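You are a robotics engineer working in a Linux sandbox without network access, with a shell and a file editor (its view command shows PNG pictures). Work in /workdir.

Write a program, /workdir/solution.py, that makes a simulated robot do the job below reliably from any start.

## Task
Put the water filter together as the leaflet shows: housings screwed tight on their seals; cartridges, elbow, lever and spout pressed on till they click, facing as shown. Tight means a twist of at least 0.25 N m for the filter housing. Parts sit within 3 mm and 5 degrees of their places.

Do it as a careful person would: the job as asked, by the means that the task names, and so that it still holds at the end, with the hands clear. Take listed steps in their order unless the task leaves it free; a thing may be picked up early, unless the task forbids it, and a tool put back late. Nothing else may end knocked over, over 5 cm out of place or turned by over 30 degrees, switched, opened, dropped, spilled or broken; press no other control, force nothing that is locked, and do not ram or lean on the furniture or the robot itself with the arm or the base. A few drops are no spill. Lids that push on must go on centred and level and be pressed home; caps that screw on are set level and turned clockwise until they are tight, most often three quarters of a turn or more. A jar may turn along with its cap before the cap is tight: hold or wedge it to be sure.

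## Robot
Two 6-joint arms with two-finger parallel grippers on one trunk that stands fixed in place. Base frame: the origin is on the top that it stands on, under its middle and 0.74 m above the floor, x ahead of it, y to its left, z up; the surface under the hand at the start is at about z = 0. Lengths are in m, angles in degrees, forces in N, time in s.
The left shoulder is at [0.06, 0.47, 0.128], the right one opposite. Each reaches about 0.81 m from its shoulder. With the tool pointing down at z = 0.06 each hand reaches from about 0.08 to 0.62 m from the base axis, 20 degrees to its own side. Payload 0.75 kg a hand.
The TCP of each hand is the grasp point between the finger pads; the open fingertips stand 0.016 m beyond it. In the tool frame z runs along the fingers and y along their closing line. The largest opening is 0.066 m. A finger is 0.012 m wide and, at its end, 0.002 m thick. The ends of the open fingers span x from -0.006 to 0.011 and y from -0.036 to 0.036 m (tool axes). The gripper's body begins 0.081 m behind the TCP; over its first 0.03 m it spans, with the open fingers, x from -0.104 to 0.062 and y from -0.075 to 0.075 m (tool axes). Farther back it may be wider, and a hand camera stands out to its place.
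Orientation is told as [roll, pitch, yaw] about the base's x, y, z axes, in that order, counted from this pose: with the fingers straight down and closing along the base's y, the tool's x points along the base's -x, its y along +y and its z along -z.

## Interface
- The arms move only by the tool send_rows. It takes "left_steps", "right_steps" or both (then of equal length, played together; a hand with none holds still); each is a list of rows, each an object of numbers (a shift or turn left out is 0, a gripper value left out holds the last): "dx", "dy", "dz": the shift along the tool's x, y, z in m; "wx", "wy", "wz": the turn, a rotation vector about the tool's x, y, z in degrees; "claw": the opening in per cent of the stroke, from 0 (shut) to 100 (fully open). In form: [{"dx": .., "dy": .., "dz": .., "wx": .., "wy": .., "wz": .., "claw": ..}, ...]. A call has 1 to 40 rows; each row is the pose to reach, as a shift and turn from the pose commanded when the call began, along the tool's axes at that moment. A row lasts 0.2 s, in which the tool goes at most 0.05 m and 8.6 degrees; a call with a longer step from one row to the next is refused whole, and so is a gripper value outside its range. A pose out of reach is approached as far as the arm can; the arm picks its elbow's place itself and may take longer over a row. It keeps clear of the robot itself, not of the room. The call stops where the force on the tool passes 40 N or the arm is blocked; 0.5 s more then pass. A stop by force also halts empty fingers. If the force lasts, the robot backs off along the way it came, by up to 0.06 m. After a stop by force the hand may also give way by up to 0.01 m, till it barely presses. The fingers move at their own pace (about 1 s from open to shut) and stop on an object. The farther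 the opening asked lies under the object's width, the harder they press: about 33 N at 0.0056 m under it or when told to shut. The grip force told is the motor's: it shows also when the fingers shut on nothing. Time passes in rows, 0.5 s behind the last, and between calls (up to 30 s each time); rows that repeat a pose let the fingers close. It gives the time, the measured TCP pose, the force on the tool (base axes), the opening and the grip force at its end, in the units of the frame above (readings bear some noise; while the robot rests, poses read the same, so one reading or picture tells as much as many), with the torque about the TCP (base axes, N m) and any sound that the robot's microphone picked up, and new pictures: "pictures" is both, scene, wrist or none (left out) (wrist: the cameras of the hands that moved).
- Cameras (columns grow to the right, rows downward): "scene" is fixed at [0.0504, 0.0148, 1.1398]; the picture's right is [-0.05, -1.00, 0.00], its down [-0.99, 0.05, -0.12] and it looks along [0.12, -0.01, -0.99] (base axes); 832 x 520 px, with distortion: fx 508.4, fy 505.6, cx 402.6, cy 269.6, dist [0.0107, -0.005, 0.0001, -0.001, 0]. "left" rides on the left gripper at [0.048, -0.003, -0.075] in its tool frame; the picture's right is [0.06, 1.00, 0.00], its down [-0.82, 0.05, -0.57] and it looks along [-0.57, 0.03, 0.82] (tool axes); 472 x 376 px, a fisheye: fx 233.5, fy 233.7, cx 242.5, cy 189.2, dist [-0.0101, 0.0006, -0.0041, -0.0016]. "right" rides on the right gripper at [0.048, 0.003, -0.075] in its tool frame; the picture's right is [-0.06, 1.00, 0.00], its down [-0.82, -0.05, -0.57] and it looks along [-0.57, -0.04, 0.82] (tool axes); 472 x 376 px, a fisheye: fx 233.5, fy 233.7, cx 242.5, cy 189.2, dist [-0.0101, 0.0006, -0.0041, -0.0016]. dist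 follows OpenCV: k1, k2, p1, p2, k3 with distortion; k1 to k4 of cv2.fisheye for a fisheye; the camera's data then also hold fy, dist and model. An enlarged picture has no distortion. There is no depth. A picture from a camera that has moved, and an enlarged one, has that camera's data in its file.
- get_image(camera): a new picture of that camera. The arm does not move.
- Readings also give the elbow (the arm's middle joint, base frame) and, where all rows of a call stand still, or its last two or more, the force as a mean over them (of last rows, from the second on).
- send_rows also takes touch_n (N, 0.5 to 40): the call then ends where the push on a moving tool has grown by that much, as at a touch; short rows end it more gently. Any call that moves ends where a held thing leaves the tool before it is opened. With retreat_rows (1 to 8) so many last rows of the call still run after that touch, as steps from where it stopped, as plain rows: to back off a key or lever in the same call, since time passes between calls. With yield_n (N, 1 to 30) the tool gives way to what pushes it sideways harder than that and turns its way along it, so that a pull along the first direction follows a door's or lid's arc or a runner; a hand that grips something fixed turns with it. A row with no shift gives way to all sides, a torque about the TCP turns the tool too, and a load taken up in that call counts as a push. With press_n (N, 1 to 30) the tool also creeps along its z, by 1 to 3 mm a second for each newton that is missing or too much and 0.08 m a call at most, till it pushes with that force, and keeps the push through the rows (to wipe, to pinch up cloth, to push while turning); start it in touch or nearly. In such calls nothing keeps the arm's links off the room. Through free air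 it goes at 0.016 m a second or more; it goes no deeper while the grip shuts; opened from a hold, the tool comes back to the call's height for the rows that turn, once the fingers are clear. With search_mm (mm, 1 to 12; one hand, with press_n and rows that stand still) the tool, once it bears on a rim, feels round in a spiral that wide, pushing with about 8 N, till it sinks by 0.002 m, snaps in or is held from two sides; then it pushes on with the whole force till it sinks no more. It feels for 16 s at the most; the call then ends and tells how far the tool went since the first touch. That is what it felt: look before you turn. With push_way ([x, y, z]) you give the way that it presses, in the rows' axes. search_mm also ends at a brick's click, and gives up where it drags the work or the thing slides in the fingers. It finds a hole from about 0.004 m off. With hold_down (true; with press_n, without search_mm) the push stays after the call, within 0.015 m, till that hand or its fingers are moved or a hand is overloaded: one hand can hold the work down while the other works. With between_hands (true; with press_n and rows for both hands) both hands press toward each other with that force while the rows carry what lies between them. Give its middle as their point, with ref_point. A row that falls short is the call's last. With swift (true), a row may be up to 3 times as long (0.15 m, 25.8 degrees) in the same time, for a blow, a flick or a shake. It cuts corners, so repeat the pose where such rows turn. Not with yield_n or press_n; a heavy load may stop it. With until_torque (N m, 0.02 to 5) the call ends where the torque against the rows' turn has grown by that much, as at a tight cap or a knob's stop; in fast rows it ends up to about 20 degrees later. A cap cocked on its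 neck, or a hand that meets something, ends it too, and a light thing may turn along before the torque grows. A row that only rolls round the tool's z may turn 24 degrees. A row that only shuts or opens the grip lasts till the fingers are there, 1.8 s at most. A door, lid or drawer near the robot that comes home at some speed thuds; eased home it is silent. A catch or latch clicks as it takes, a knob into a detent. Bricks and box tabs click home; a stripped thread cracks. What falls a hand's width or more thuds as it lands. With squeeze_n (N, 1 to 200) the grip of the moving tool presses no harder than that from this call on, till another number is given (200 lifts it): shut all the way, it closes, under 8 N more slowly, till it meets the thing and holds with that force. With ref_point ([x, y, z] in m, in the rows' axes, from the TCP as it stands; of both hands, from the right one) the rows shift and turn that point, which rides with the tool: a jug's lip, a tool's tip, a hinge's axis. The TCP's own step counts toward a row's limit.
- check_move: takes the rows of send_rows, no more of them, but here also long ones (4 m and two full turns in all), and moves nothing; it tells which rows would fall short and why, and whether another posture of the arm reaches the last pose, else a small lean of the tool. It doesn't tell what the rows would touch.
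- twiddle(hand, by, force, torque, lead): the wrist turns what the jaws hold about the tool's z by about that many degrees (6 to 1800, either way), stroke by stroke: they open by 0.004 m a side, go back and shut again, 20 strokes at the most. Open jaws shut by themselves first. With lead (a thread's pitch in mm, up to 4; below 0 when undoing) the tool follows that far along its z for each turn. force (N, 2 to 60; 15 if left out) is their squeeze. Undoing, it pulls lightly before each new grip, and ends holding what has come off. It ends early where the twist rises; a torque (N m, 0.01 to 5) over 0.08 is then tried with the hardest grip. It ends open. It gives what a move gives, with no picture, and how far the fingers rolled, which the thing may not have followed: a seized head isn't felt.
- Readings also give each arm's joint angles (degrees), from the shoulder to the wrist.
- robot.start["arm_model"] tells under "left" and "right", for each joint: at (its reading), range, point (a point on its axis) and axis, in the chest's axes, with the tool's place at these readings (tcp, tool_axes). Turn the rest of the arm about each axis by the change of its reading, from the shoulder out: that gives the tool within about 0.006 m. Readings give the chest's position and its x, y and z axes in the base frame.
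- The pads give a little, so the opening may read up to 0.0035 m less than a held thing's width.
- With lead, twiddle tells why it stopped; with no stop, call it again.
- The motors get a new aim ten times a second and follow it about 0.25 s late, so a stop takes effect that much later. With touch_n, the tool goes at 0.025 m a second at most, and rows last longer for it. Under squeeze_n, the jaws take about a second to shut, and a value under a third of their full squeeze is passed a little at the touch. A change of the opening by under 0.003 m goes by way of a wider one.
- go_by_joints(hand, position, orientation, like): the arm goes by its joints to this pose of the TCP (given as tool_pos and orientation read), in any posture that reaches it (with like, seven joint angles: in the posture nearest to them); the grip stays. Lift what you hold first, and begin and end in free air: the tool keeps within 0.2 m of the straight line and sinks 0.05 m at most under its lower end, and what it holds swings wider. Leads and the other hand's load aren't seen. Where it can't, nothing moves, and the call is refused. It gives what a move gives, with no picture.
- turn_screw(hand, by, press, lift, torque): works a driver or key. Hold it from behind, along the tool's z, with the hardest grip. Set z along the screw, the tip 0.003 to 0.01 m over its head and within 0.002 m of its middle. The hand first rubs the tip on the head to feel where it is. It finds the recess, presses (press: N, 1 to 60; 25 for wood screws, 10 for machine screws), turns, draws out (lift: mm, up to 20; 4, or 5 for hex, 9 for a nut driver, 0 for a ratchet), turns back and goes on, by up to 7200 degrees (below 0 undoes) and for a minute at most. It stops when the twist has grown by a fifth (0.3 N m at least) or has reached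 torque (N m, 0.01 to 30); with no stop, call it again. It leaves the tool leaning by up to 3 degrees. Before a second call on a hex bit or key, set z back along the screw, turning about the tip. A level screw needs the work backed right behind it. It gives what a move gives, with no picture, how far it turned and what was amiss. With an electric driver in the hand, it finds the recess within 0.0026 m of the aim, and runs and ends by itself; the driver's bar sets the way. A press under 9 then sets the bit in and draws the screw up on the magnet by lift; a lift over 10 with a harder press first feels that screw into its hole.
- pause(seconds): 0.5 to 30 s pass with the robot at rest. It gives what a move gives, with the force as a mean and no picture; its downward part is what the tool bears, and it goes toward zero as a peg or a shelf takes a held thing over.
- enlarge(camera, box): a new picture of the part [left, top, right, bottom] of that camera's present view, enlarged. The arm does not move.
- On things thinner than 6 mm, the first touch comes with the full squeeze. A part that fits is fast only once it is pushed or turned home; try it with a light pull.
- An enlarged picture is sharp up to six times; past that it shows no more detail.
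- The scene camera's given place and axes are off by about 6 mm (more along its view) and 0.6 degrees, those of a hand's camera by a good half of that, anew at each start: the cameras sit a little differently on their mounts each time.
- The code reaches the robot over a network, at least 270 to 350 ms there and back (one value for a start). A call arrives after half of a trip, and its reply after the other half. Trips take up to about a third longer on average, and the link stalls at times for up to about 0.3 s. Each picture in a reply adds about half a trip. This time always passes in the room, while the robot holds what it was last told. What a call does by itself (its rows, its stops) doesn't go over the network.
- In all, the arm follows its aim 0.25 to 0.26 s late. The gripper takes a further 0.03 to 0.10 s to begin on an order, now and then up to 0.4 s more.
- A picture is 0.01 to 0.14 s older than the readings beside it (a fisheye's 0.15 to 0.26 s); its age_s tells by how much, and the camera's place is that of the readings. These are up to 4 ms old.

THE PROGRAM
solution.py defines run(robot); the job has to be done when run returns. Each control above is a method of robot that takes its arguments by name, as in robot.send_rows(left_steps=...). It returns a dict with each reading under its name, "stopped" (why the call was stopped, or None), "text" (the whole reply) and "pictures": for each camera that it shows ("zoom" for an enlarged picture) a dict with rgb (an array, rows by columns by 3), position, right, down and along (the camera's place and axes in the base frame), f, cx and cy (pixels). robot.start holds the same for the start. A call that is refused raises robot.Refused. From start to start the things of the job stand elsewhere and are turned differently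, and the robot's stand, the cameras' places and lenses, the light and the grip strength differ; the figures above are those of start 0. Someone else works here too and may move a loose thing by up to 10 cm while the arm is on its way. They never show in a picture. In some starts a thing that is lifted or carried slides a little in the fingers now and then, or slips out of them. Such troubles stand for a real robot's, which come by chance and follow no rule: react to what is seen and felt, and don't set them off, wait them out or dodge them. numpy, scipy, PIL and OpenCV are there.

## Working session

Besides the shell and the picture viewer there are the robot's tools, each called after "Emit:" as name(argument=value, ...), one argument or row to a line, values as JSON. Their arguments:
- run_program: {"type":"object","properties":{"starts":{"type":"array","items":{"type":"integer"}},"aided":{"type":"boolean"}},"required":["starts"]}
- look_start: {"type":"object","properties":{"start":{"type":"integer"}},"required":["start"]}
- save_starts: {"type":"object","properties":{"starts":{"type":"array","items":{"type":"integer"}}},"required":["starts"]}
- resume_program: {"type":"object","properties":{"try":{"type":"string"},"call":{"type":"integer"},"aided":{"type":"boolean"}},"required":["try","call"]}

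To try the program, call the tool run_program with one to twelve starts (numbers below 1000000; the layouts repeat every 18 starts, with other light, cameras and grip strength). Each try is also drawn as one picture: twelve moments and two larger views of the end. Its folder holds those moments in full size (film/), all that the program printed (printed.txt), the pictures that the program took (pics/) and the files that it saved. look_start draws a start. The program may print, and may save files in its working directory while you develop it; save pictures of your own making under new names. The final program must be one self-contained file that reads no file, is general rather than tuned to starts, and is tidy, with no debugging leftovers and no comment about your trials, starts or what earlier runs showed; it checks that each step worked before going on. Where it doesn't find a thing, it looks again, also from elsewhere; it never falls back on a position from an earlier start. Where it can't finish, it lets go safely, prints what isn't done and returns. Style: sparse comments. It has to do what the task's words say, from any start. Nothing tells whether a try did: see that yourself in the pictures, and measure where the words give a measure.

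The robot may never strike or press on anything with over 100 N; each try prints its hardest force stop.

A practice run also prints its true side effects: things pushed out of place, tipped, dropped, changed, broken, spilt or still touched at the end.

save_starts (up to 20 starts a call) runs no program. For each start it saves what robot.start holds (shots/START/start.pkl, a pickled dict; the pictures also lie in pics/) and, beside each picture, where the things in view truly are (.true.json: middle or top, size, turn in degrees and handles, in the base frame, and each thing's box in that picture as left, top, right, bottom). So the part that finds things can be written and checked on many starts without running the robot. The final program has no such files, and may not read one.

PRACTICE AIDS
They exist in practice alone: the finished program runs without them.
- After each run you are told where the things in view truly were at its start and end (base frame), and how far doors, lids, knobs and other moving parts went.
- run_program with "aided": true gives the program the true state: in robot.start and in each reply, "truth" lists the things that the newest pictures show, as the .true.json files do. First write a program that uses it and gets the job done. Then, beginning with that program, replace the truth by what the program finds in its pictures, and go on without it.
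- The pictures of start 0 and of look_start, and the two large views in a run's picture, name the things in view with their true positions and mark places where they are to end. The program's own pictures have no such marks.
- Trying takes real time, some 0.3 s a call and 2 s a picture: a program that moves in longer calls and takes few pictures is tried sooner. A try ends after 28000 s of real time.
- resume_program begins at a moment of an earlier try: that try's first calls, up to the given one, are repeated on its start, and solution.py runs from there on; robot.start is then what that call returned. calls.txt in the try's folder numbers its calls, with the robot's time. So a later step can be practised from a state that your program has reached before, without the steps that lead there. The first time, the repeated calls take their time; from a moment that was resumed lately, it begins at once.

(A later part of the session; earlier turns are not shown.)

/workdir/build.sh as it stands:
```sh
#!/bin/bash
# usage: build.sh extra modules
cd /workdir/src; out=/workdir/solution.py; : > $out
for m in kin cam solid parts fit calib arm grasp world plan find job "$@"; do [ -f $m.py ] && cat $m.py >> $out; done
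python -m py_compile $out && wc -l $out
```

```bash
cd /workdir && cat src/job.py
```

```text
# ---- The job

class Step:
    """A part's seat in the base's frame (mm), and how far above it the part first meets the base."""

    def __init__(self, name, kind, seat, entry):
        self.name, self.kind, self.seat, self.entry = name, kind, pose(p=np.array(seat) / 1000), entry / 1000
        self.thing = None


STEPS = (('first seal', 'seal', (-50, 30, 32), 16), ('second seal', 'seal', (50, 30, 32), 16),
         ('elbow', 'elbow', (-72, -47, 34), 14), ('lever', 'lever', (72, -47, 39), 11),
         ('sediment cartridge', 'sediment', (-50, 30, 48), 12), ('carbon cartridge', 'carbon', (50, 30, 48), 12),
         ('first housing', 'housing', (-50, 30, 36), 112), ('second housing', 'housing', (50, 30, 36), 112),
         ('spout', 'spout', (0, -47, 32.5), 15.5))
PITCH, TIGHT, ATTEMPTS = 0.003, 0.27, 8


class Job:
    def __init__(self, world):
        self.world, self.last = world, None

    def miss(self, thing):
        if thing.seat is None:
            self.world.things.remove(thing)
            self.world.refuted.append((thing.kind, thing.middle))
        raise Trouble('the %s is not where it was' % thing.kind)

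    def grasp(self, move):
        """Closes a hand on a part, after two looks on the way in; tells the pose that the hand went for."""
        world, thing, grasps = self.world, move.thing, GRASPS[move.thing.kind]
        arm, T = world.arms[move.side], tool_at(move.side, move.pick[0])
        world.spot, self.last = thing.middle, move
        world.park(world.other(arm))
        if arm.reading.width < STROKE - 0.003:
            arm.claw(STROKE)
        arm.travel(move.pick[3])
        for distance in (0.03, 0):
            view, others = world.zoom(world.look(arm.side), thing.corners, 25), world.scenery(thing)
            thing.doubt = spread([0.006, 0.006, 0.002], [2, 2, 6])
            fit = thing.refine(view, others, spread(0.0006, 0.3))
            note('  sight', thing.kind, round(fit.score, 2), round(fit.count), pg(fit.miss), truth_of(thing)); snap('sight', view, world, thing)  #dev
            if not fit.good:
                self.miss(thing)
            if thing.seat is not None:
                thing.seat = inv(world.calibration.base()) @ thing.T
            T = min(thing.T @ grasps.G[move.row], key=lambda option: np.linalg.norm(option - T))
            arm.slide(backed(T, distance), 0.3)
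            arm.trim(backed(T, distance), within=0.0012)
            if distance:
                arm.claw(grasps.opening[move.row])
        if thing.kind == 'seal' and grasps.cost[move.row]:
            arm.slide(raised(T, -0.002), 0.1, 2)
        self.close(arm, thing, move.row)
        return arm, T

    def close(self, arm, thing, row):
        arm.claw(0)
        note('  width', mm(arm.reading.width))  #dev
        if abs(arm.reading.width + 0.001 - GRASPS[thing.kind].width[row]) > 0.004:
            raise Trouble('the fingers missed the %s' % thing.kind)
        arm.held, arm.grip, arm.row = thing, inv(arm.T) @ thing.T, row
        arm.grip[1, 3] -= apply(arm.grip, arm.pinch)[1]

    def let_go(self, arm):
        thing = arm.held
        self.world.scenery()
        if thing.seat is not None:
            thing.seat = inv(self.world.calibration.base()) @ thing.T
        arm.held = None
        arm.claw(arm.reading.width + 0.022)

    def release(self, arm):
        self.let_go(arm)
        arm.slide(backed(arm.T, STAND_OFF), 0.4)

    def put_down(self, arm, move):
        goal = move.end.T
        arm.travel(move.place[1])
        if arm.held.kind in ROUND:
            goal = goal @ pose(rz(heading((inv(goal) @ arm.T @ arm.grip)[:, 0])))
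        self.place(arm, raised(goal, 0.012))
        arm.slide(raised(goal, -0.002) @ inv(arm.grip), 0.12)
        arm.held.unsure = arm.held.kind not in ROUND
        self.release(arm)

    def bring(self, step):
        """Takes a part, by way of the table if need be, and holds it over its seat; tells the seat as it will go in."""
        world, yaws = self.world, (0,) if step.kind in ROUND else range(-180, 180, 30)
        for _ in range(5):
            arm = next((arm for arm in world.arms.values() if arm.held), None)
            things = [arm.held] if arm else [thing for thing in world.all(step.kind) if thing.seat is None]
            seat, moves = raised(world.calibration.base() @ step.seat, 0.005 * (step.kind == 'seal')), []
            for thing in things:
                if thing.unsure and not inspect(world, thing):
                    raise Trouble('the %s is not where it was' % thing.kind)
                goals = [Stop(world, thing, seat @ pose(rz(a)), step.entry + 0.02, (1.5 + abs(a) / 180) * (a != 0)) for a in yaws]
                move = first_move(world, thing, goals)
                moves += [(move.cost + 9 * (move.end not in goals), len(moves), move.end in goals, move)] if move else []
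            if not moves:
                raise Trouble('no %s can be brought to its place' % step.kind)
            _, _, direct, move = min(moves)
            note('PLAN', step.name, move.side, direct, round(move.cost, 2), 'row', move.row, 'lean %.0f %.0f' % tuple(angle_between(tool_at(move.side, q[0])[:3, 2], -Z) for q in (move.pick, move.place)), 'yaw %.0f' % heading((inv(seat) @ move.end.T)[:, 0]))  #dev
            if not arm:
                arm, _ = self.grasp(move)
                arm.slide(raised(arm.T, 0.04), 0.4)
                world.refuted.clear()
            world.park(world.other(arm))
            dev_drop(arm, step)  #dev
            if direct:
                arm.travel(move.place[1])
                return arm, step.seat @ pose(rz(heading((inv(seat) @ move.end.T)[:, 0])))
            self.put_down(arm, move)
        raise Trouble('the %s does not come to lie in a useful way' % step.kind)

    def watch(self, arm, step):
        """Takes the other hand's camera to a side view of the work."""
        world, across, base = self.world, arm.T[:3, 1], self.world.calibration.base()
        points = apply(base @ step.seat, np.outer([0, 0.01, 0.03, 0.05], Z) + step.entry * Z)
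        world.go_to_see(world.other(arm), np.vstack([points, points, apply(base, BASE_MARKS)]), (0.24, 0.4),
                        (30, 58 if step.kind == 'spout' else 75), [arm.held],
                        lambda q, eyes: 1 - np.abs(unit(eyes - points[0]) @ across))

    def behold(self, arm, thing, socket):
        """Enlarged views of a part at the base from both hands, and the pose of the base that they agree on."""
        world, (foot,) = self.world, self.world.all('base')
        others, wide = world.scenery(foot), world.look(arm.side)
        views = [world.zoom(wide, np.vstack([thing.corners, socket]), 12)]
        world.calibration.loosen_base(0.001, 0.3)
        fit = world.sight_base([wide, *views])
        base, seen = wide.T @ fit.in_camera if fit.good else world.calibration.base(), fit.good
        anchor = fit  #dev
        if not world.parked(world.other(arm)):
            far = world.zoom(world.look(world.other(arm).side), np.vstack([thing.corners, foot.corners]), 5)
            anchor = Fit([far], foot.model, base, spread(0.003, 0.5), others)
            if anchor.score > 0.5:
                far.T = base @ inv(anchor.T) @ far.T
                views, seen = [far, *views], True
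        note('  base %.2f/%d anchor %.2f/%d %s' % (fit.score, fit.count, anchor.score, anchor.count, pg(anchor.miss)))  #dev
        if not seen:
            raise Trouble('the base is not where it was')
        return views, base

    def measure(self, arm, socket, slip):
        """Finds the held part in the hand, where it may have slid by about slip; tells the pose of the base."""
        views, base = self.behold(arm, arm.held, socket)
        keep_views(self.world, views, 'hand', arm)  #dev
        find_in_hand(self.world, arm, views, slip)
        for k, view in enumerate(views): snap('measure%d' % k, view, self.world, arm.held, *self.world.all('base'))  #dev
        return base

    def place(self, arm, T, speed=0.3):
        arm.slide(T @ inv(arm.grip), speed)
        arm.trim(T @ inv(arm.grip), T[:3, 3])

    def off(self, arm, T):
        return gap(arm.T @ arm.grip, T, T[:3, 3])

    def insert(self, arm, seat, entry, hovering=False):
        """Leads the held part's lower end a little way in; tells its seat as the cameras saw it."""
        world, thing = self.world, arm.held
        socket = apply(world.calibration.base() @ seat, rz(np.arange(0, 360, 90)) @ [thing.model.half[0] + 0.003, 0, entry])
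        for offset in [0 * X, 0 * X, *(rz(np.arange(0, 720, 144)) @ X * 0.0018)]:
            for _ in range(3):
                goal = self.measure(arm, socket, 0.002 if hovering else 0.0035) @ seat
                if thing.kind in ROUND:
                    goal = goal @ pose(rz(heading((inv(goal) @ thing.T)[:, 0])))
                aim = pose(p=offset) @ goal
                close, hovering = hovering and np.linalg.norm(self.off(arm, aim)[:2]) < 0.004, True
                self.place(arm, raised(aim, entry + 0.005), 0.2)
                if close:
                    break
            note('  hover', pg(self.off(arm, goal)))  #dev
            for push in (0, 1):
                arm.slide(raised(aim, entry - 0.007) @ inv(arm.grip), 0.12, push)
                note('  lowered', push, pg(self.off(arm, goal)), force_of(arm), world.sounds)  #dev
                if self.off(arm, goal)[2] < entry - 0.0035:
                    return goal
            arm.slide(raised(aim, entry + 0.006) @ inv(arm.grip), 0.2)
        raise Trouble('the %s does not go in' % thing.kind)

    def check(self, arm, step):
        """Measures how far a part that was let go stands above its seat (m), and how it is turned (degrees)."""
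        world, thing = self.world, step.thing
        views, base = self.behold(arm, thing, thing.corners)
        others = world.scenery(thing)
        thing.T = base @ raised(step.seat, thing.seat[2, 3] - step.seat[2, 3]) @ pose(rz(heading(thing.seat[:, 0])))
        thing.doubt = spread([0.0008, 0.0008, 0.003], [3, 3, 4] if step.kind == 'seal' else [1, 1, 4], arm=thing.middle - thing.T[:3, 3])
        fits = [thing.refine(view, others, spread(0.0006, 0.3)) for view in views]
        thing.seat = inv(base) @ thing.T
        low = apply(inv(step.seat) @ thing.seat, thing.model.corners[thing.model.corners[:, 2] < 0.0001])[:, 2].max()
        note('  check', step.name, ['%.2f/%d' % (f.score, f.count) for f in fits], mm(low), 'tilt %.1f yaw %.1f' % (angle_between(thing.seat[:3, 2], Z), heading(thing.seat[:, 0])), true_seat(thing))  #dev
        for k, view in enumerate(views): snap('check%d' % k, view, world, thing)  #dev
        if not any(fit.good for fit in fits):
            thing.seat = None
            self.miss(thing)
        return low, 0 if step.kind in ROUND else heading(thing.seat[:, 0])

    def redo(self, step, why):
        step.thing.seat, step.thing.unsure = None, step.kind == 'seal'
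        raise Trouble('the %s %s' % (step.kind, why))

    def lay_seal(self, step, arm, goal):
        if arm:
            arm.slide(raised(goal, 0.002) @ inv(arm.grip), 0.12)
            self.release(arm)
        else:
            arm = self.world.arms[self.last.side]
            self.world.go_to_see(arm, step.thing.corners[::10], (0.17, 0.25), (15, 45), [step.thing])
        if self.check(arm, step)[0] > 0.004:
            self.redo(step, 'is stuck on the neck')

    def align(self, step):
        """Turns a part that is loose in its socket to face the right way, and keeps hold of it."""
        world, thing = self.world, step.thing
        for _ in range(8):
            world.scenery()
            yaw = 0 if step.kind in ROUND else heading(thing.seat[:, 0])
            stroke = Stroke(world, thing, -yaw)
            note('STROKE', stroke.side, stroke.row, round(stroke.angle), round(stroke.cost, 1))  #dev
            arm, _ = self.grasp(stroke)
            last, pivot = abs(stroke.angle + yaw) < 0.1, apply(thing.T, arm.pinch * Z)
            angle = -heading(thing.seat[:, 0]) if last and yaw else stroke.angle
            arm.swing(arm.T, pivot, (0, angle), speed=0.4)
            if last:
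                facing = world.calibration.base()[:3, :3] if yaw else rz(heading(thing.T[:, 0]))
                return arm, pose(facing, [*pivot[:2], step.seat[2, 3]])
            self.release(arm)
        raise Trouble('the %s cannot be turned round' % step.kind)

    def press_on(self, step, arm, goal):
        """Presses straight down, harder and harder, till the part clicks."""
        world = self.world
        if arm and abs(heading(step.thing.seat[:, 0])) > 1:
            self.release(arm)
            self.check(arm, step)
            arm = None
        if not arm:
            arm, goal = self.align(step)
        aim, point = raised(goal, -0.001), apply(goal, arm.pinch)
        for force in (2, 5, 8, 12, 16, 20, 24):
            if world.sounds[-1:] == ['snap']:
                break
            arm.follow(posture_near(arm.side, aim @ inv(arm.grip), arm.q)[None], 0.12, force)
            off = gap(arm.T @ arm.grip, goal, point)
            note('  press', force, pg(self.off(arm, goal)), force_of(arm), world.sounds)  #dev
            aim = nudged(aim, -0.6 * off * [1, 1, 0, 1, 1, 1], point)
            if off[2] < -0.006:
                break
        if world.sounds[-1:] != ['snap']:
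            self.redo(step, 'does not click')
        self.release(arm)
        _, yaw = self.check(arm, step)
        if world.sounds[-1:] != ['snap']:
            raise Trouble('the %s has come loose again' % step.kind)
        if abs(yaw) > 3.5:
            self.redo(step, 'faces the wrong way')

    def twist(self, arm, start, pivot, angle, limit):
        """Turns a housing by up to an angle, or till the twist stays over limit; tells the angle and the last twist."""
        done, firm, stopped = 0, 0, False
        while done > angle and firm < 2 or stopped:
            end, options = (done - 8, {}) if firm or stopped else (angle, {'until_torque': 0.35})
            reply = arm.swing(start, pivot, (done, end), PITCH / 360, speed=0.8, push=3, **options)
            stopped, torque = reply['stopped'], reply[arm.side + '_wrist_torque'][2]
            done = (heading((arm.T @ inv(start))[:, 0]) - 20) % 360 - 340 if stopped else end
            firm = firm + 1 if torque > limit and not stopped else 0
            note('  turn', round(done), bool(stopped), force_of(arm), self.world.sounds)  #dev
        return done, torque

    def strokes(self, thing, torques):
        """Turns a housing clockwise by a turn or so, stroke by stroke; tells whether the wrist has felt it tight."""
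        stroke, turned = Stroke(self.world, thing, -300), 0
        note('STROKE', stroke.side, stroke.row, round(stroke.angle), round(stroke.cost, 1))  #dev
        arm, start = self.grasp(stroke)
        upright, pivot = thing.T, apply(thing.T, arm.pinch)
        while True:
            limit = TIGHT + np.clip(np.median(torques or 0.2), 0.1, 0.3)
            angle, torque = self.twist(arm, raised(start, turned * PITCH / 360), pivot, stroke.angle, limit)
            turned += angle
            torques.append(torque)
            note('  turned', round(turned), round(limit, 2))  #dev
            if torque > limit or turned < -400:
                arm.follow(arm.q[None], 0.5)
                self.release(arm)
                return arm, torque > limit
            self.let_go(arm)
            arm.swing(raised(start, turned * PITCH / 360), pivot, (angle, 0))
            arm.trim(raised(start, turned * PITCH / 360), within=0.0012)
            thing.T = raised(upright, turned * PITCH / 360)
            self.close(arm, thing, stroke.row)

    def screw_on(self, step, arm, goal):
        """Turns a housing till it feels tight and is seen to sit on its seal."""
        torques = []
        if arm:
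            arm.slide(raised(goal, 0.006) @ inv(arm.grip), 0.12, 2)
            note('  down', pg(self.off(arm, goal)), force_of(arm), self.world.sounds)  #dev
            self.release(arm)
            self.check(arm, step)
        for _ in range(5):
            self.world.scenery()
            arm, tight = self.strokes(step.thing, torques)
            height, _ = self.check(arm, step)
            if tight and height < 0.002:
                return
            if height > 0.008 and len(torques) > 3:
                self.redo(step, 'has not caught the thread')
        raise Trouble('the housing is not tight on its seal')

    def mount(self, step):
        world, arm, goal = self.world, None, None
        if not step.thing or step.thing.seat is None:
            arm, seat = self.bring(step)
            step.thing, world.spot = arm.held, arm.T[:3, 3]
            self.watch(arm, step)
            world.sounds.clear()
            goal = self.insert(arm, seat, step.entry)
            if step.kind == 'housing':
                arm.slide(raised(goal, 0.098) @ inv(arm.grip), 0.12)
                self.place(arm, raised(goal, 0.03))
                goal = self.insert(arm, seat, 0.0145, True)
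            step.thing.seat = seat
        {'seal': self.lay_seal, 'housing': self.screw_on}.get(step.kind, self.press_on)(step, arm, goal)

    def retreat(self, arm):
        """Gets a hand clear of things: up with what it carries, else back with open fingers."""
        world = self.world
        if arm.held and arm.held.seat is not None:
            self.let_go(arm)
        elif not arm.held and arm.reading.width < STROKE - 0.003:
            arm.claw(arm.reading.width + 0.022)
        for way in (0, 0.04, 0.075, 0.11, 0.14):
            path = straight(arm.side, arm.q, raised(arm.T, way) if arm.held else backed(arm.T, way))
            if np.isfinite(strain(path)).all() and clearance(arm.side, path[-1], arm.balls(), world.obstacles(arm)) > 0.025:
                return way and arm.follow(path[1:], 0.3)

    def do(self, step):
        """Carries a step through; after a mishap it gets clear, looks at everything again and goes on from there."""
        world = self.world
        for attempt in range(ATTEMPTS):
            try:
                if attempt:
                    for arm in world.arms.values():
                        self.retreat(arm)
                    for arm in world.arms.values():
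                        world.park(arm)
                    take_stock(world, [world.spot, world.calibration.base()[:3, 3]])
                return self.mount(step)
            except Trouble as trouble:
                print('%s: %s' % (step.name, trouble))
                note('TROUBLE', trouble); keep_views(world, [], 'state')  #dev
                if self.last:
                    world.spoilt[self.last.side, self.last.thing.kind][self.last.row] += 1 + attempt
        raise Trouble('the %s failed too often' % step.name)

    def prepare(self):
        """Finds the base, learns the arms' errors from it and finds all parts."""
        world = self.world
        for _ in range(3):
            try:
                world.things, world.calibration = [], Calibration()
                for arm in world.arms.values():
                    world.park(arm)
                find_base(world)
                for arm in world.arms.values():
                    world.park(world.other(arm))
                    world.calibrate(arm)
                take_stock(world)
                world.begun = True
                return
            except Trouble as trouble:
                print('looking round: %s' % trouble)
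                note('TROUBLE', trouble)  #dev
        raise Trouble('the parts cannot be found')

    def clear(self):
        """Lays down what is held and takes the hands away."""
        world = self.world
        for arm in world.arms.values():
            try:
                self.retreat(arm)
                if arm.held:
                    here = Stop(world, arm.held, arm.held.T)
                    here.keep_to(arm)
                    moves = [Move(arm.held, here, Stop(world, arm.held, T, wary=False)) for T in free_spots(world, arm.held, 60)]
                    for move in sorted((move for move in moves if move.cost < np.inf), key=lambda move: move.cost)[:1]:
                        self.put_down(arm, move)
                world.park(arm)
            except Trouble as trouble:
                print('The %s hand is not clear: %s' % (arm.side, trouble))


def run(robot):
    job, steps = Job(World(robot)), [Step(*step) for step in STEPS]
    steps = dev_steps(steps)  #dev
    try:
        job.prepare()
        while steps:
            job.do(steps[0])
            note('DONE', steps[0].name)  #dev
            steps.pop(0)
    except Trouble as trouble:
        print('Stopped: %s. Not done: %s.' % (trouble, ', '.join(step.name for step in steps)))
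    job.clear()
```

```bash
cd /workdir && ./build.sh devlib exp && cat src/devlib.py src/exp.py src/exp3.py && cat show.sh
```

```text
2012 /workdir/solution.py
import pickle, time, os, sys
KIND = {'water filter foot': 'base', 'filter seal': 'seal', 'inlet elbow': 'elbow', 'flow lever': 'lever', 'sediment cartridge': 'sediment', 'carbon cartridge': 'carbon', 'filter housing': 'housing', 'filter spout': 'spout', 'grey cartridge tray': 'tray', 'grey housing tray': 'tray', 'filter leaflet': 'leaflet'}
def overlay(view, items, scale=1, crop=None, col=(0, 255, 0), others=()):
    im = cv2.resize(view.rgb, None, fx=scale, fy=scale, interpolation=cv2.INTER_CUBIC)
    allp = [np.zeros((0, 2))]
    for k, (model, T) in enumerate(items):
        p, uv, n, a, b = contour(view, model, T, [it for j, it in enumerate(items) if j != k] + list(others))
        allp.append(uv)
        for u in uv:
            cv2.circle(im, tuple(np.round(((u + 0.5) * scale - 0.5) * 8).astype(int)), 5, col, -1, cv2.LINE_AA, 3)
    if crop is not None:
        uv = np.vstack(allp)
        if len(uv):
            lo = np.maximum(0, (uv.min(0) - crop) * scale).astype(int); hi = ((uv.max(0) + crop) * scale).astype(int)
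            im = im[lo[1]:hi[1], lo[0]:hi[0]]
    return im
def true_pose(t, flip=0):
    kind = KIND[t['name']]; c = np.array(t['centre'])
    if kind in ('base', 'tray', 'leaflet'): return pose(rz(t['yaw'] + (0 if kind == 'base' else 0)), [c[0], c[1], 0])
    R = rz(t['yaw'])
    if t['tilt'] > 30: R = R @ rx(-t['tilt'] if flip else t['tilt'])
    return pose(R, c - R @ MODELS[kind].middle)
def mm(v): return np.round(np.asarray(v) * 1000, 1).tolist()
def dg(v): return np.round(np.degrees(v), 1).tolist()
def pg(g): return '%s %s' % (mm(g[:3]), dg(g[3:]))
LIMIT = 3000
class Recorder:
    def __init__(self, robot):
        self.robot, self.start, self.Refused, self.n, self.truth = robot, robot.start, robot.Refused, 0, {}
        self.seen, self.known = [], {}; self.f = open('log.pkl', 'wb'); self.log = open('dev.txt', 'w'); self.keep('start', {}, robot.start)
    def say(self, *a):
        print('[%d %.0fs]' % (self.n - 1, self.t), *a, file=self.log, flush=True)
    def keep(self, name, args, r):
        d = {k: v for k, v in r.items() if k not in ('pictures', 'arm_model')}; d['pics'] = {}
        self.t = r.get('t', getattr(self, 't', 0))
        for c, p in (r.get('pictures') or {}).items():
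            n = 'p%04d_%s.png' % (self.n, c); cv2.imwrite(n, p['rgb'][..., ::-1], [cv2.IMWRITE_PNG_COMPRESSION, 1])
            d['pics'][c] = dict({k: v for k, v in p.items() if k != 'rgb'}, file=n)
        if r.get('pictures') and r.get('truth'):
            self.seen = r['truth']
            for t in self.seen:
                same = [k for k, o in self.known.items() if k[0] == t['name'] and o not in self.seen]
                two = t['name'] in ('filter seal', 'filter housing'); same.sort(key=lambda k: np.linalg.norm(np.subtract(self.known[k]['centre'], t['centre'])))
                have = sum(k[0] == t['name'] for k in self.known)
                if t in self.known.values(): continue
                self.known[same[0] if same and (have > two or np.linalg.norm(np.subtract(self.known[same[0]]['centre'], t['centre'])) < 0.02) else (t['name'], have)] = t
        d.update(call=name, args=args, cpu=time.process_time()); pickle.dump(d, self.f); self.f.flush(); self.n += 1; self.last = r
        if 'left_wrist_force' in r: self.forces = r
        if name in ('send_rows', 'twiddle', 'go_by_joints'):
            extra = [l for l in r['text'].split('\n') if not l.startswith(('t:', 'left_', 'right_', 'chest', 'left joints', 'right joints', 'truth', 'picture', 'head pan', 'stops so far')) and l.strip()]
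            if extra: self.say(name, {k: v for k, v in args.items() if 'steps' not in k}, ' | '.join(extra)[:420])
    def __getattr__(self, name):
        def call(**args):
            if self.t > LIMIT: raise RuntimeError('dev time limit')
            r = getattr(self.robot, name)(**args); self.keep(name, args, r); return r
        return call


def nearest_truth(thing):
    ts = [t for t in REC.known.values() if KIND[t['name']] == thing.kind]
    return min(ts, key=lambda t: np.linalg.norm(thing.middle - t['centre'])) if ts else None
def truth_of(thing):
    t = nearest_truth(thing)
    return 'not seen' if not t else 'est-true %s yaw %.1f/%.0f tilt %.1f/%d' % (mm(thing.middle - t['centre']), heading(thing.T[:, 0]), t['yaw'], angle_between(thing.T[:3, 2], Z), t['tilt'])
def true_seat(thing):
    t = nearest_truth(thing); b = [t for t in REC.seen if KIND[t['name']] == 'base']
    if not t or not b: return 'not seen'
    return 'TRUE mid %s yaw %.0f tilt %d' % (mm(apply(inv(true_pose(b[0])), t['centre'])), (t['yaw'] - b[0]['yaw'] + 180) % 360 - 180, t['tilt'])
def force_of(arm): return 'F %s T %s' % (np.round(REC.forces[arm.side + '_wrist_force']).astype(int).tolist(), REC.forces[arm.side + '_wrist_torque'])
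def note(*a): REC.say(*a)
def snap(tag, view, world, *things):
    cv2.imwrite('o%04d_%s.jpg' % (REC.n, tag), overlay(view, [(t.model, t.T) for t in things], others=[(t.model, t.T) for t in world.things if t not in things])[..., ::-1])

def keep_views(world, views, tag='views', what=None):
    extra = dict(walls=world.walls, spot=world.spot, index=world.things.index(getattr(what, 'held', what)) if what else None, grip=getattr(what, 'grip', None), row=getattr(what, 'row', None), tool=getattr(what, 'T', None), seen=REC.seen, x=world.calibration.x, P=world.calibration.P, readings={s: (r.q, r.width, r.T) for s, r in world.readings.items()}, held={s: a.held and (world.things.index(a.held), a.grip, a.row) for s, a in world.arms.items()}, unsure=[t.unsure for t in world.things])
    pickle.dump(([(v.rgb, world.gains[v.side], v.side, v.T, v.f, v.fy, v.centre, v.fisheye, v.k, [T for m, T in v.blockers]) for v in views], [(t.kind, t.T, t.seat) for t in world.things], list(REC.known.values()), extra), open('%s%04d.pkl' % (tag, REC.n), 'wb'))
def dev_drop(arm, step): pass
def dev_steps(steps): return steps
main = run
def run(robot):
    global REC
    REC = R = Recorder(robot)
    try:
        main(R)
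    except Exception:
        import traceback; R.say(traceback.format_exc()); print(traceback.format_exc()[-500:])
    R.say('END cpu', time.process_time())
DROP = {'pending': False, 'done': set(), 'rng': None}
def dev_drop(arm, step):
    if DROP['rng'] is None: DROP['rng'] = np.random.default_rng(int(abs(REC.start['left_tool_pos'][0]) * 1e4))
    if step.name not in DROP['done']:
        DROP['done'].add(step.name); DROP['pending'] = step.name not in ('second seal', 'second housing')
_send = Arm.send
def _s(self, rows, **options):
    if DROP['pending'] and self.held and len(rows) > 3:
        DROP['pending'] = False; k = int(DROP['rng'].uniform(0.15, 0.9) * len(rows))
        rows = [dict(r, claw=100.0) if i >= k else r for i, r in enumerate(rows[:k + 5])]
        note('DEVDROP', self.held.kind, k)
        self.world.call('send_rows', **{self.side + '_steps': rows}); self.aim = self.reading.q
        return _send(self, [{'claw': 0.0}])
    return _send(self, rows, **options)
Arm.send = _s
_do = Job.do
def _d(self, step):
    try: _do(self, step)
    except Trouble as t: note('FAILED', step.name); self.clear()
Job.do = _d
Job.screw_on = lambda self, step, arm, goal: arm and (arm.slide(raised(goal, 0.006) @ inv(arm.grip), 0.12, 2), self.release(arm), self.check(arm, step))
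ATTEMPTS = 4
#!/bin/bash
grep -v 'send_rows {} head pan, tilt: \[[-0-9., ]*\]$' /workdir/runs/$1/dev.txt | sed 's/head pan, tilt: \[[-0-9., ]*\] | //; s/head pan, tilt: \[[-0-9., ]*\]//; s/, '"'push_way'"': \[[^]]*\]//; s/np\.float64//g; s/np\.//g; s/, /,/g'
```

```bash
cd /workdir && cat src/find.py
```

```text
# ---- Finding things

WANTED = {'base': 1, 'leaflet': 1, 'tray': 2, 'housing': 2, 'carbon': 1, 'seal': 2, 'lever': 1, 'sediment': 1, 'spout': 1, 'elbow': 1}
YAWS = {'tray': (0, 90), 'leaflet': (-110, -70)}
LEAST = {kind: 0.55 for kind in WANTED} | {'base': 0.72, 'tray': 0.45, 'spout': 0.48}
SPOUT_AXIS = np.array([*np.outer(range(15, 130, 8), Z), *(rx(np.arange(0, 181, 15)) @ Y * 30 + [0, -30, 130])]) / 1000
HOLDER, CRADLES = pose(rx(2), (0, 0.096, 0.0055)), [(x, -0.075, 0.015) for x in (-0.055, 0.055)]


@lru_cache(None)
def template(kind, direction):
    """Some points, tangents and colours of a model's outline, seen from a direction."""
    model = MODELS[kind]
    p, along, _, inner, outer = silhouette(model, pose(), model.middle + 0.45 * unit(np.array(direction)), 500)
    some = np.flatnonzero(~akin(inner, outer))
    some = some[(np.arange(70) * 0.618 % 1 * len(some)).astype(int)] if len(some) else some
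    return p[some], along[some], inner[some]


def widened(image, pixels):
    return cv2.dilate(image, np.ones((2 * int(pixels + 0.5) + 1,) * 2, np.uint8))


def covered(view, scene):
    """The pixels that the solids of a scene take up."""
    mask = np.zeros(view.rgb.shape[:2], np.uint8)
    for model, T in scene:
        for s in model.solids:
            p = apply(T, np.linspace(s.a, s.b, 9).reshape(-1, 3))
            p = p[angle_between(p - view.T[:3, 3], view.T[:3, 2]) < 75]
            if len(p):
                cv2.fillConvexPoly(mask, cv2.convexHull(np.int32(view.project(p))), 1)
    return mask > 0


def edge_maps(view):
    """The strength of a view's edges in eight directions, without those of the robot."""
    tone = np.stack(tones(cv2.GaussianBlur(view.image, (0, 0), 0.8)), -1) * np.float32([0.4, 0.55, 0.55])
    gx, gy = cv2.Sobel(tone, -1, 1, 0), cv2.Sobel(tone, -1, 0, 1)
    xx, yy, xy = (gx * gx).sum(-1), (gy * gy).sum(-1), (gx * gy).sum(-1)
    robot = widened(np.float32(covered(view, view.blockers)), 3)
    strength = (xx + yy) / (xx + yy + 0.12 ** 2) * (1 - 0.7 * robot)
    return np.float32([strength * np.maximum(0, ((yy - xx) * np.cos(a) - 2 * xy * np.sin(a)) / (xx + yy + 1e-9)) ** 2
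                       for a in np.arange(8) * np.pi / 4])


def matches(view, maps, kind, rest, region, solid):
    """Scores and poses of the best matches of a thing's outline, all over a region of the table and all round."""
    model, eye, size = MODELS[kind], view.T[:3, 3], np.array(view.rgb.shape[1::-1])
    rest = pose(p=apply(rest, model.middle) * [-1, -1, 0]) @ rest
    middle, extent = apply(rest, model.middle), np.linalg.norm(apply(rest, model.corners)[:, :2], axis=1).max()
    slack = 0.0015 + 0.05 * extent
    grid = np.mgrid[region[0][0]:region[1][0]:1.2 * slack, region[0][1]:region[1][1]:1.2 * slack, 0:1].reshape(3, -1).T
    grid = grid[view.shows(view.project(grid + middle), 0)]
    if not len(grid):
        return []
    scale = view.f / np.median(np.linalg.norm(grid + middle - eye, axis=1))
    colours = sorted({s.colour for s in model.solids} - {None, 'white top'})
    tints = np.array([widened(np.float32(0.1 + 0.9 * looks(c, view.image)), slack * scale) for c in colours])
    near = np.array([(widened(m, slack * scale) + widened(m, 0.4 * slack * scale)) / 2 for m in maps])
    promise = widened(near.max(0) * tints.max(0), np.median(model.half) * scale)
    grid = grid[promise[tuple(view.project(grid + middle).astype(int).T[::-1])] > 0.5]
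    if kind in GRASPS:
        grid = grid[distances(grid + 0.005 * Z, [(ROBOT_STAND, pose())], np.ones(len(grid))) > 0]
        to = grid + middle - eye
        grid = grid[cast([*solid, *view.blockers], eye, unit(to))[0] > np.linalg.norm(to, axis=1)]
    yaws = [0] if kind in ROUND and rest[2, 2] > 0.9 else np.arange(*YAWS.get(kind, (0, 360)), np.degrees(2 * slack / extent))
    cells, found = np.floor(grid / 0.1) @ [100, 1, 0], []
    for cell in np.unique(cells):
        spots = grid[cells == cell]
        centre = spots.mean(0)
        for yaw in yaws:
            T = pose(rz(yaw), centre) @ rest
            p, along, inner = template(kind, tuple(np.round(5 * unit(apply(inv(T), eye) - model.middle))))
            p, left = apply(T, p), spots
            uv, J = view.project(p), view.slopes(p)
            way = np.round(heading(np.einsum('nij,nj->in', J, along @ T[:3, :3].T)) / 22.5).astype(int) % 8
            tint = np.searchsorted(colours, inner)
            for n, keep in ((10, 80), (len(p), 1)) if len(p) else ():
                at = uv[:n] + ((left - centre) @ J[:n].reshape(-1, 3).T).reshape(len(left), n, 2) + 0.5
                u, v = np.clip(at, 0, size - 1).astype(int).transpose(2, 0, 1)
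                score = np.where(view.shows(at, 0), near[way[:n], v, u] * tints[tint[:n], v, u], 0.3).mean(1)
                left = left[np.argsort(-score)[:keep]]
            found += [(score.max(), pose(p=left[0] - centre) @ T, eye)] if len(p) else []
    return found


def sparkle(views, T, others):
    """How much of the spout at T glitters where its chrome mirrors the room above, 0 to 1."""
    p, found = apply(T, SPOUT_AXIS), [np.full(1, 0.75)]
    along = unit(np.gradient(p, axis=0))
    for view in views:
        eye = view.T[:3, 3]
        ray = unit(p - eye)
        seen = view.shows(view.project(p)) & (cast([*others, *view.blockers], eye, ray)[0] > np.linalg.norm(p - eye, axis=1))
        across = unit(np.cross(along, ray))[:, None] * np.linspace(-0.003, 0.003, 7)[:, None]
        y = tones(cv2.remap(view.image, np.float32(view.project(p[:, None] + across)), None, cv2.INTER_LINEAR))[0]
        upward = 2 * np.sum(ray * along, 1) * along[:, 2] - ray[:, 2] > 0.2
        found.append((ramp(y.std(1), 0.05, 0.15) * ramp(y.max(1), 4.5, 4.9))[seen & upward])
    return np.concatenate(found).mean()


class Survey:
    """Finds things in a set of views, whose own errors are scatter."""

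    def __init__(self, world, views, scatter, region=None):
        self.world, self.views, self.scatter = world, views, scatter
        self.region = ((-0.02, -0.7), world.walls) if region is None else region
        self.edges = [edge_maps(view) for view in views]
        self.explained = []

    def judge(self, thing, starts=1):
        """Fits a thing in the views that show it best; tells how well it matches, or None if none shows it."""
        others = self.world.scenery(thing) + [(ROBOT_STAND, pose())]
        shown = [(len(contour(view, thing.model, thing.T, others)[0]), k) for k, view in enumerate(self.views)
                 if view.shows(view.project(thing.corners)).mean() > 0.4]
        views = [self.views[k] for count, k in sorted(shown)[:-4:-1] if count > 25]
        fits = [thing.refine(view, others, self.scatter, starts) for view in views]
        counts = np.array([fit.count for fit in fits], float)
        if counts.sum() > 20:
            quality = np.average([fit.score * (fit.surprise < 30) for fit in fits], weights=counts ** 2)
            return quality + 0.4 * (sparkle(views, thing.T, others) - 0.75) if thing.kind == 'spout' else quality

    def guesses(self, kind, rests, wide):
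        for thing in set(self.world.things) - set(self.explained):
            self.explained.append(thing)
            for view, maps in zip(self.views, self.edges):
                outline = np.zeros(maps.shape[1:], np.float32)
                outline[tuple(np.int32(contour(view, thing.model, thing.T)[1] + 0.5).T[::-1])] = 1
                maps *= 1 - 0.7 * widened(outline, 3)
        solid = [(ROBOT_STAND, pose())] + [(t.model, t.T) for t in self.world.things if t.kind not in ('tray', 'rails')]
        return [match for view, maps in zip(self.views, self.edges) if view.fisheye == wide
                for rest in rests for match in matches(view, maps, kind, rest, self.region, solid)]

    def lay(self, thing, eye):
        """Slides a part along the line of sight till it rests on the table, a tray or the base."""
        below = [(t.model, t.T) for t in self.world.things if t.kind in ('tray', 'rails', 'base')]
        for _ in range(2):
            p, above = skin_balls(thing.model, thing.T)[:, :3], thing.middle * [1, 1, 0] + 10 * Z
            ground = np.maximum(10 - cast(below, above, unit(p - above))[0], 0)
            thing.T = pose(p=(eye - thing.middle) / (eye - thing.middle)[2] * (ground - p[:, 2]).max()) @ thing.T
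        return np.ptp(ground[p[:, 2] < p[:, 2].min() + 0.01]) > 0.002 and thing.kind != 'seal'

    def rank(self, kind, guesses, tries=6, near=False):
        """Fits the best few of the guesses that differ; the things come back in the order of their quality."""
        tried = []
        for score, T, eye in sorted(guesses, key=lambda guess: -guess[0]):
            thing, corners = Thing(kind, T), apply(T, MODELS[kind].corners)
            extent = np.linalg.norm((corners - thing.middle)[:, :2], axis=1).max()
            slack = 0.0015 + 0.05 * extent
            if any(np.linalg.norm(other.middle - thing.middle) < 0.9 * extent for other in self.world.all(kind)) or \
                    any(np.abs(old - corners).max() < 4 * slack for old, _ in tried):
                continue
            thing.unsure = kind in GRASPS and (self.lay(thing, eye) or near)
            lift, tilt = (0.003, 12) if thing.unsure else (0.002, 1.5) if kind in GRASPS else (0.0003, 0.05)
            thing.doubt = spread([slack, slack, lift], [tilt, tilt, np.degrees(slack / extent)])
            refuted = sum(k == kind and np.linalg.norm(p - thing.middle) < 0.015 for k, p in self.world.refuted)
            thing.quality = (self.judge(thing, 4 if near or kind == 'spout' else 1) or 0) + (0 if near else 0.3 * (score - 0.8) - 0.15 * refuted)
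            thing.match = score  #dev
            tried.append((corners, thing))
            if len(tried) == tries:
                break
        things = sorted((thing for _, thing in tried), key=lambda thing: -thing.quality)
        note('  rank', kind, ['%.2f/%.2f' % (t.match, t.quality) for t in things[:5]], things and (bool(things[0].unsure), truth_of(things[0])))  #dev
        return things

    def review(self):
        """Doubts or forgets the things that do not show where they were."""
        world = self.world
        for thing in [thing for thing in world.things if thing.kind in WANTED and thing.seat is None]:
            if all(arm.held is not thing for arm in world.arms.values()):
                before, thing.doubt = thing.T, spread([0.004, 0.004, 0.0002], [0.05, 0.05, 3])
                quality = self.judge(thing)
                note('  review', thing.kind, quality and round(quality, 2))  #dev
                if quality is not None and quality < LEAST[thing.kind] - 0.05:
                    thing.T, thing.unsure = before, True
                    if thing.kind not in GRASPS:
                        world.things.remove(thing)
                elif quality and thing.kind == 'base':
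                    world.calibration.loosen_base(0.003, 1)

    def find(self, kind):
        """Adds the missing things of a kind, trying the likelier ways for them to lie first."""
        world, guesses = self.world, []
        holders = [tray.T @ pose(rz(a)) @ HOLDER for tray in world.all('tray') for a in range(0, 360, 90)]
        stages = [(RESTS[kind], False), (POSES[kind][len(RESTS[kind]):], False)] * (kind in GRASPS) + [(RESTS[kind], True)]
        while len(world.all(kind)) < WANTED[kind]:
            things = self.rank(kind, [(0.8, T, T[:3, 3] + Z) for T in holders], 8) if kind == 'spout' else self.rank(kind, guesses)
            while stages and not (things and things[0].quality > LEAST[kind] + 0.2 * (kind not in ('tray', 'spout'))):
                more = self.guesses(kind, *stages.pop(0))
                things, guesses = sorted(things + self.rank(kind, more), key=lambda thing: -thing.quality), guesses + more
            if not things or things[0].quality < LEAST[kind]:
                return
            things[0].unsure |= things[0].quality < 0.8 or world.begun or things[0].T[2, 2] < 0.9
            world.things.append(things[0])
            if kind == 'base':
                world.calibration.put_base(things[0].T)
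            elif kind == 'seal' and not world.all('rails'):
                self.find_rails(things[0])

    def find_rails(self, seal):
        """The seals come on rails, which lie along one side of a tray."""
        for T in (tray.T @ pose(rz(a)) for tray in self.world.all('tray') for a in range(0, 360, 90)):
            if np.linalg.norm(apply(T, CRADLES) - seal.middle, axis=1).min() < 0.02:
                self.world.things.append(Thing('rails', T))
                self.lay(seal, seal.middle + Z)
                seal.doubt = spread([0.004, 0.004, 0.001], 1.5)
                return self.judge(seal)


def find_walls(world, views):
    """The walls stand behind the table and at its left, where its wood ends."""
    grid = np.mgrid[0.1:0.9:0.005, -0.6:0.9:0.005, 0:1][..., 0].transpose(1, 2, 0)
    wood = np.zeros(grid.shape[:2], bool)
    for view in views:
        uv = view.project(grid)
        wood |= view.shows(uv) & (looks('wood', cv2.remap(view.image, np.float32(uv), None, cv2.INTER_LINEAR)) > 0.7)
    wood = cv2.morphologyEx(np.uint8(wood), cv2.MORPH_OPEN, np.ones((7, 7), np.uint8))
    world.walls = tuple(grid[..., k][wood.sum(1 - k, keepdims=True) * wood > 25].max(initial=world.walls[k]) for k in (0, 1))
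    world.enclose(CLUTTER)


def photograph(world, points, distance, lean, without=(), dislike=None):
    """A wide and an enlarged view of some points, from the nearest free hand that can see them."""
    for arm in sorted(world.arms.values(), key=lambda arm: np.linalg.norm(SHOULDER[arm.side] - points.mean(0))):
        if not arm.held:
            world.park(world.other(arm))
            q = world.vantage(arm, points, distance, lean, without, dislike)
            if q is not None:
                arm.travel(q)
                wide = world.look(arm.side)
                return [wide, world.zoom(wide, points)]
    return []


def inspect(world, thing):
    """Makes sure of a part, and of how it lies, by near looks from three sides; forgets it if it is not there."""
    views, middle = [], thing.middle
    points = middle + (thing.model.radius + 0.01) * np.vstack([X, Y, -X, -Y, Z, 0 * Z]) * [1, 1, 0.8]

    def dislike(q, eyes):
        return 6 * np.linalg.norm(eyes - middle, axis=1) + \
            sum(3 * ramp(angle_between(eyes - middle, view.T[:3, 3] - middle), 60, 10) for view in views)

    for _ in range(3):
        views += photograph(world, points, (0.12 + 2 * thing.model.radius, 0.42), (15, 55), [thing], dislike)[1:]
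    keep_views(world, views, 'near', thing)  #dev
    world.things.remove(thing)
    survey = Survey(world, views, spread(0.002, 0.5), (middle[:2] - 0.03, middle[:2] + 0.03))
    found = survey.rank(thing.kind, [(1, thing.T, middle + Z)], near=True) + \
        survey.rank(thing.kind, survey.guesses(thing.kind, POSES[thing.kind], False), near=True)
    best = max(found, key=lambda thing: thing.quality, default=None)
    for view in views: best and snap('inspect', view, world, best)  #dev
    if best and best.quality > LEAST[thing.kind] + 0.07:
        thing.T, thing.unsure = best.T, False
        world.things.append(thing)
    else:
        world.refuted.append((thing.kind, middle))
    note('  inspect', thing.kind, thing in world.things, truth_of(thing))  #dev
    return thing in world.things


def find_in_hand(world, arm, views, slip):
    """Fits the held part in some views, allowing for more and more of a slide while it matches badly."""
    thing, found = arm.held, []
    others, expected = world.scenery(thing), thing.T
    for order, wider, sunk in ((1, 1, 0), (-1, 1, 0), (1, 2, 0.008), (-1, 2, 0.008), (1, 3, 0.018), (-1, 3, -0.01), (-1, 3, 0.018)):
        thing.T, shift, turn = raised(expected, -sunk), wider * slip, wider * 1200 * slip
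        lever = thing.middle - apply(thing.T, arm.pinch)
        thing.doubt = spread([shift, 0.001, shift], [turn / 3, turn, turn / 2], arm.T[:3, :3], lever) + \
            spread(0, [0, 0, 6 * (wider - 1)], thing.T[:3, :3], lever)
        fits = [thing.refine(view, others, spread(0.0005, 0.3), 3 + 2 * wider) for view in views[::order]]
        counts, scores = np.array([(fit.count * (fit.count > 20), fit.score * (fit.surprise < 30)) for fit in fits]).T
        found.append((counts @ (scores - 0.4) - 4 * wider, counts @ scores / max(counts.sum(), 1), thing.T, ['%.2f/%d' % (f.score, f.count) for f in fits], order, wider))
        _, quality, thing.T, *said = max(found, key=lambda entry: entry[0])
        if quality > LEAST[thing.kind] + 0.27:
            break
    note('  measure', len(found), *said, pg(gap(thing.T, expected, expected[:3, 3])), truth_of(thing))  #dev
    if quality < LEAST[thing.kind]:
        raise Trouble('the %s cannot be made out in the hand' % thing.kind)
    arm.grip = inv(arm.T) @ thing.T


class Sweep:
    """Looks over the table, at the places that have been seen least first."""

    def __init__(self, world, spots):
        self.world, self.views = world, []
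        self.grid = np.mgrid[0.015:0.7:0.03, -0.555:0.7:0.03, 0.01:1][..., 0].transpose(1, 2, 0)
        self.need = 1 + sum(6 * (np.linalg.norm(self.grid[..., :2] - spot[:2], axis=2) < 0.16) for spot in spots) + 0 * self.grid[..., 0]

    def unseen(self):
        world, p = self.world, self.grid.reshape(-1, 3)
        solid = [(ROBOT_STAND, pose())] + [(t.model, t.T) for t in world.things if t.kind not in ('tray', 'rails')]
        left = np.all(p[:, :2] < np.subtract(world.walls, 0.02), 1) * (distances(p, solid, np.full(len(p), 0.01)) > 0.005) * 1.0
        for view in self.views[1::2]:
            to = p - view.T[:3, 3]
            clear = cast([*solid, *view.blockers], view.T[:3, 3], unit(to))[0] > np.linalg.norm(to, axis=1)
            left[clear & view.shows(view.project(p), 0.05 * view.f)] *= 0.05
        return self.need * left.reshape(self.need.shape)

    def look(self, count, enough):
        """Up to count more looks, as long as enough is left unseen."""
        before = len(self.views)
        for _ in range(count):
            unseen = self.unseen()
            worth = cv2.GaussianBlur(unseen, (11, 11), 4, borderType=cv2.BORDER_CONSTANT)
            if worth.max() < enough:
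                break
            window = np.linalg.norm(self.grid - self.grid.reshape(-1, 3)[worth.argmax()], axis=2) < 0.2
            window &= unseen > 0.3 * unseen[window].max()
            points = self.grid[window]
            self.views += photograph(self.world, np.vstack([points + 0.04 * way for way in (X, Y, -X, -Y)]), (0.4, 0.52), (0, 35))
            self.need[window] *= 0.5
            if self.world.all('base'):
                find_walls(self.world, self.views[-2:])
            note('  sweep', np.round(points.mean(0)[:2], 2), len(points), round(worth.max(), 3), len(self.views), np.round(self.world.walls, 2))  #dev
        return self.views[before:]


def find_base(world):
    """Finds the base with an arm whose errors are not known yet."""
    sweep = Sweep(world, [0.3 * X])
    for _ in range(15):
        views = sweep.look(1, 0)
        Survey(world, views, spread(0.02, 3)).find('base')
        if world.all('base'):
            if world.sight_base(views[:1]).good:
                return
            world.things.remove(*world.all('base'))
    raise Trouble('the base is nowhere to be seen')


def take_stock(world, spots=()):
    """Looks at some spots, then over the whole table, till all things are where they are thought to be."""
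    world.enclose(CLUTTER)
    sweep = Sweep(world, spots)
    for count, enough in ((3, 0.8) if spots else (11, 0.07), (3, 0), (5, 0), (8, 0), (8, 0)):
        views = sweep.look(count, enough)
        keep_views(world, views)  #dev
        survey = Survey(world, views, spread(0.004, 0.7))
        survey.review()
        for kind in WANTED:
            for _ in range(3):
                survey.find(kind)
                if kind not in GRASPS or all([inspect(world, thing) for thing in world.all(kind) if thing.unsure]):
                    break
        if all(len(world.all(kind)) == count for kind, count in WANTED.items()):
            break
    for arm in world.arms.values():
        world.park(arm)
    world.enclose(0)
    if not world.all('base'):
        raise Trouble('the base is nowhere to be seen')
```

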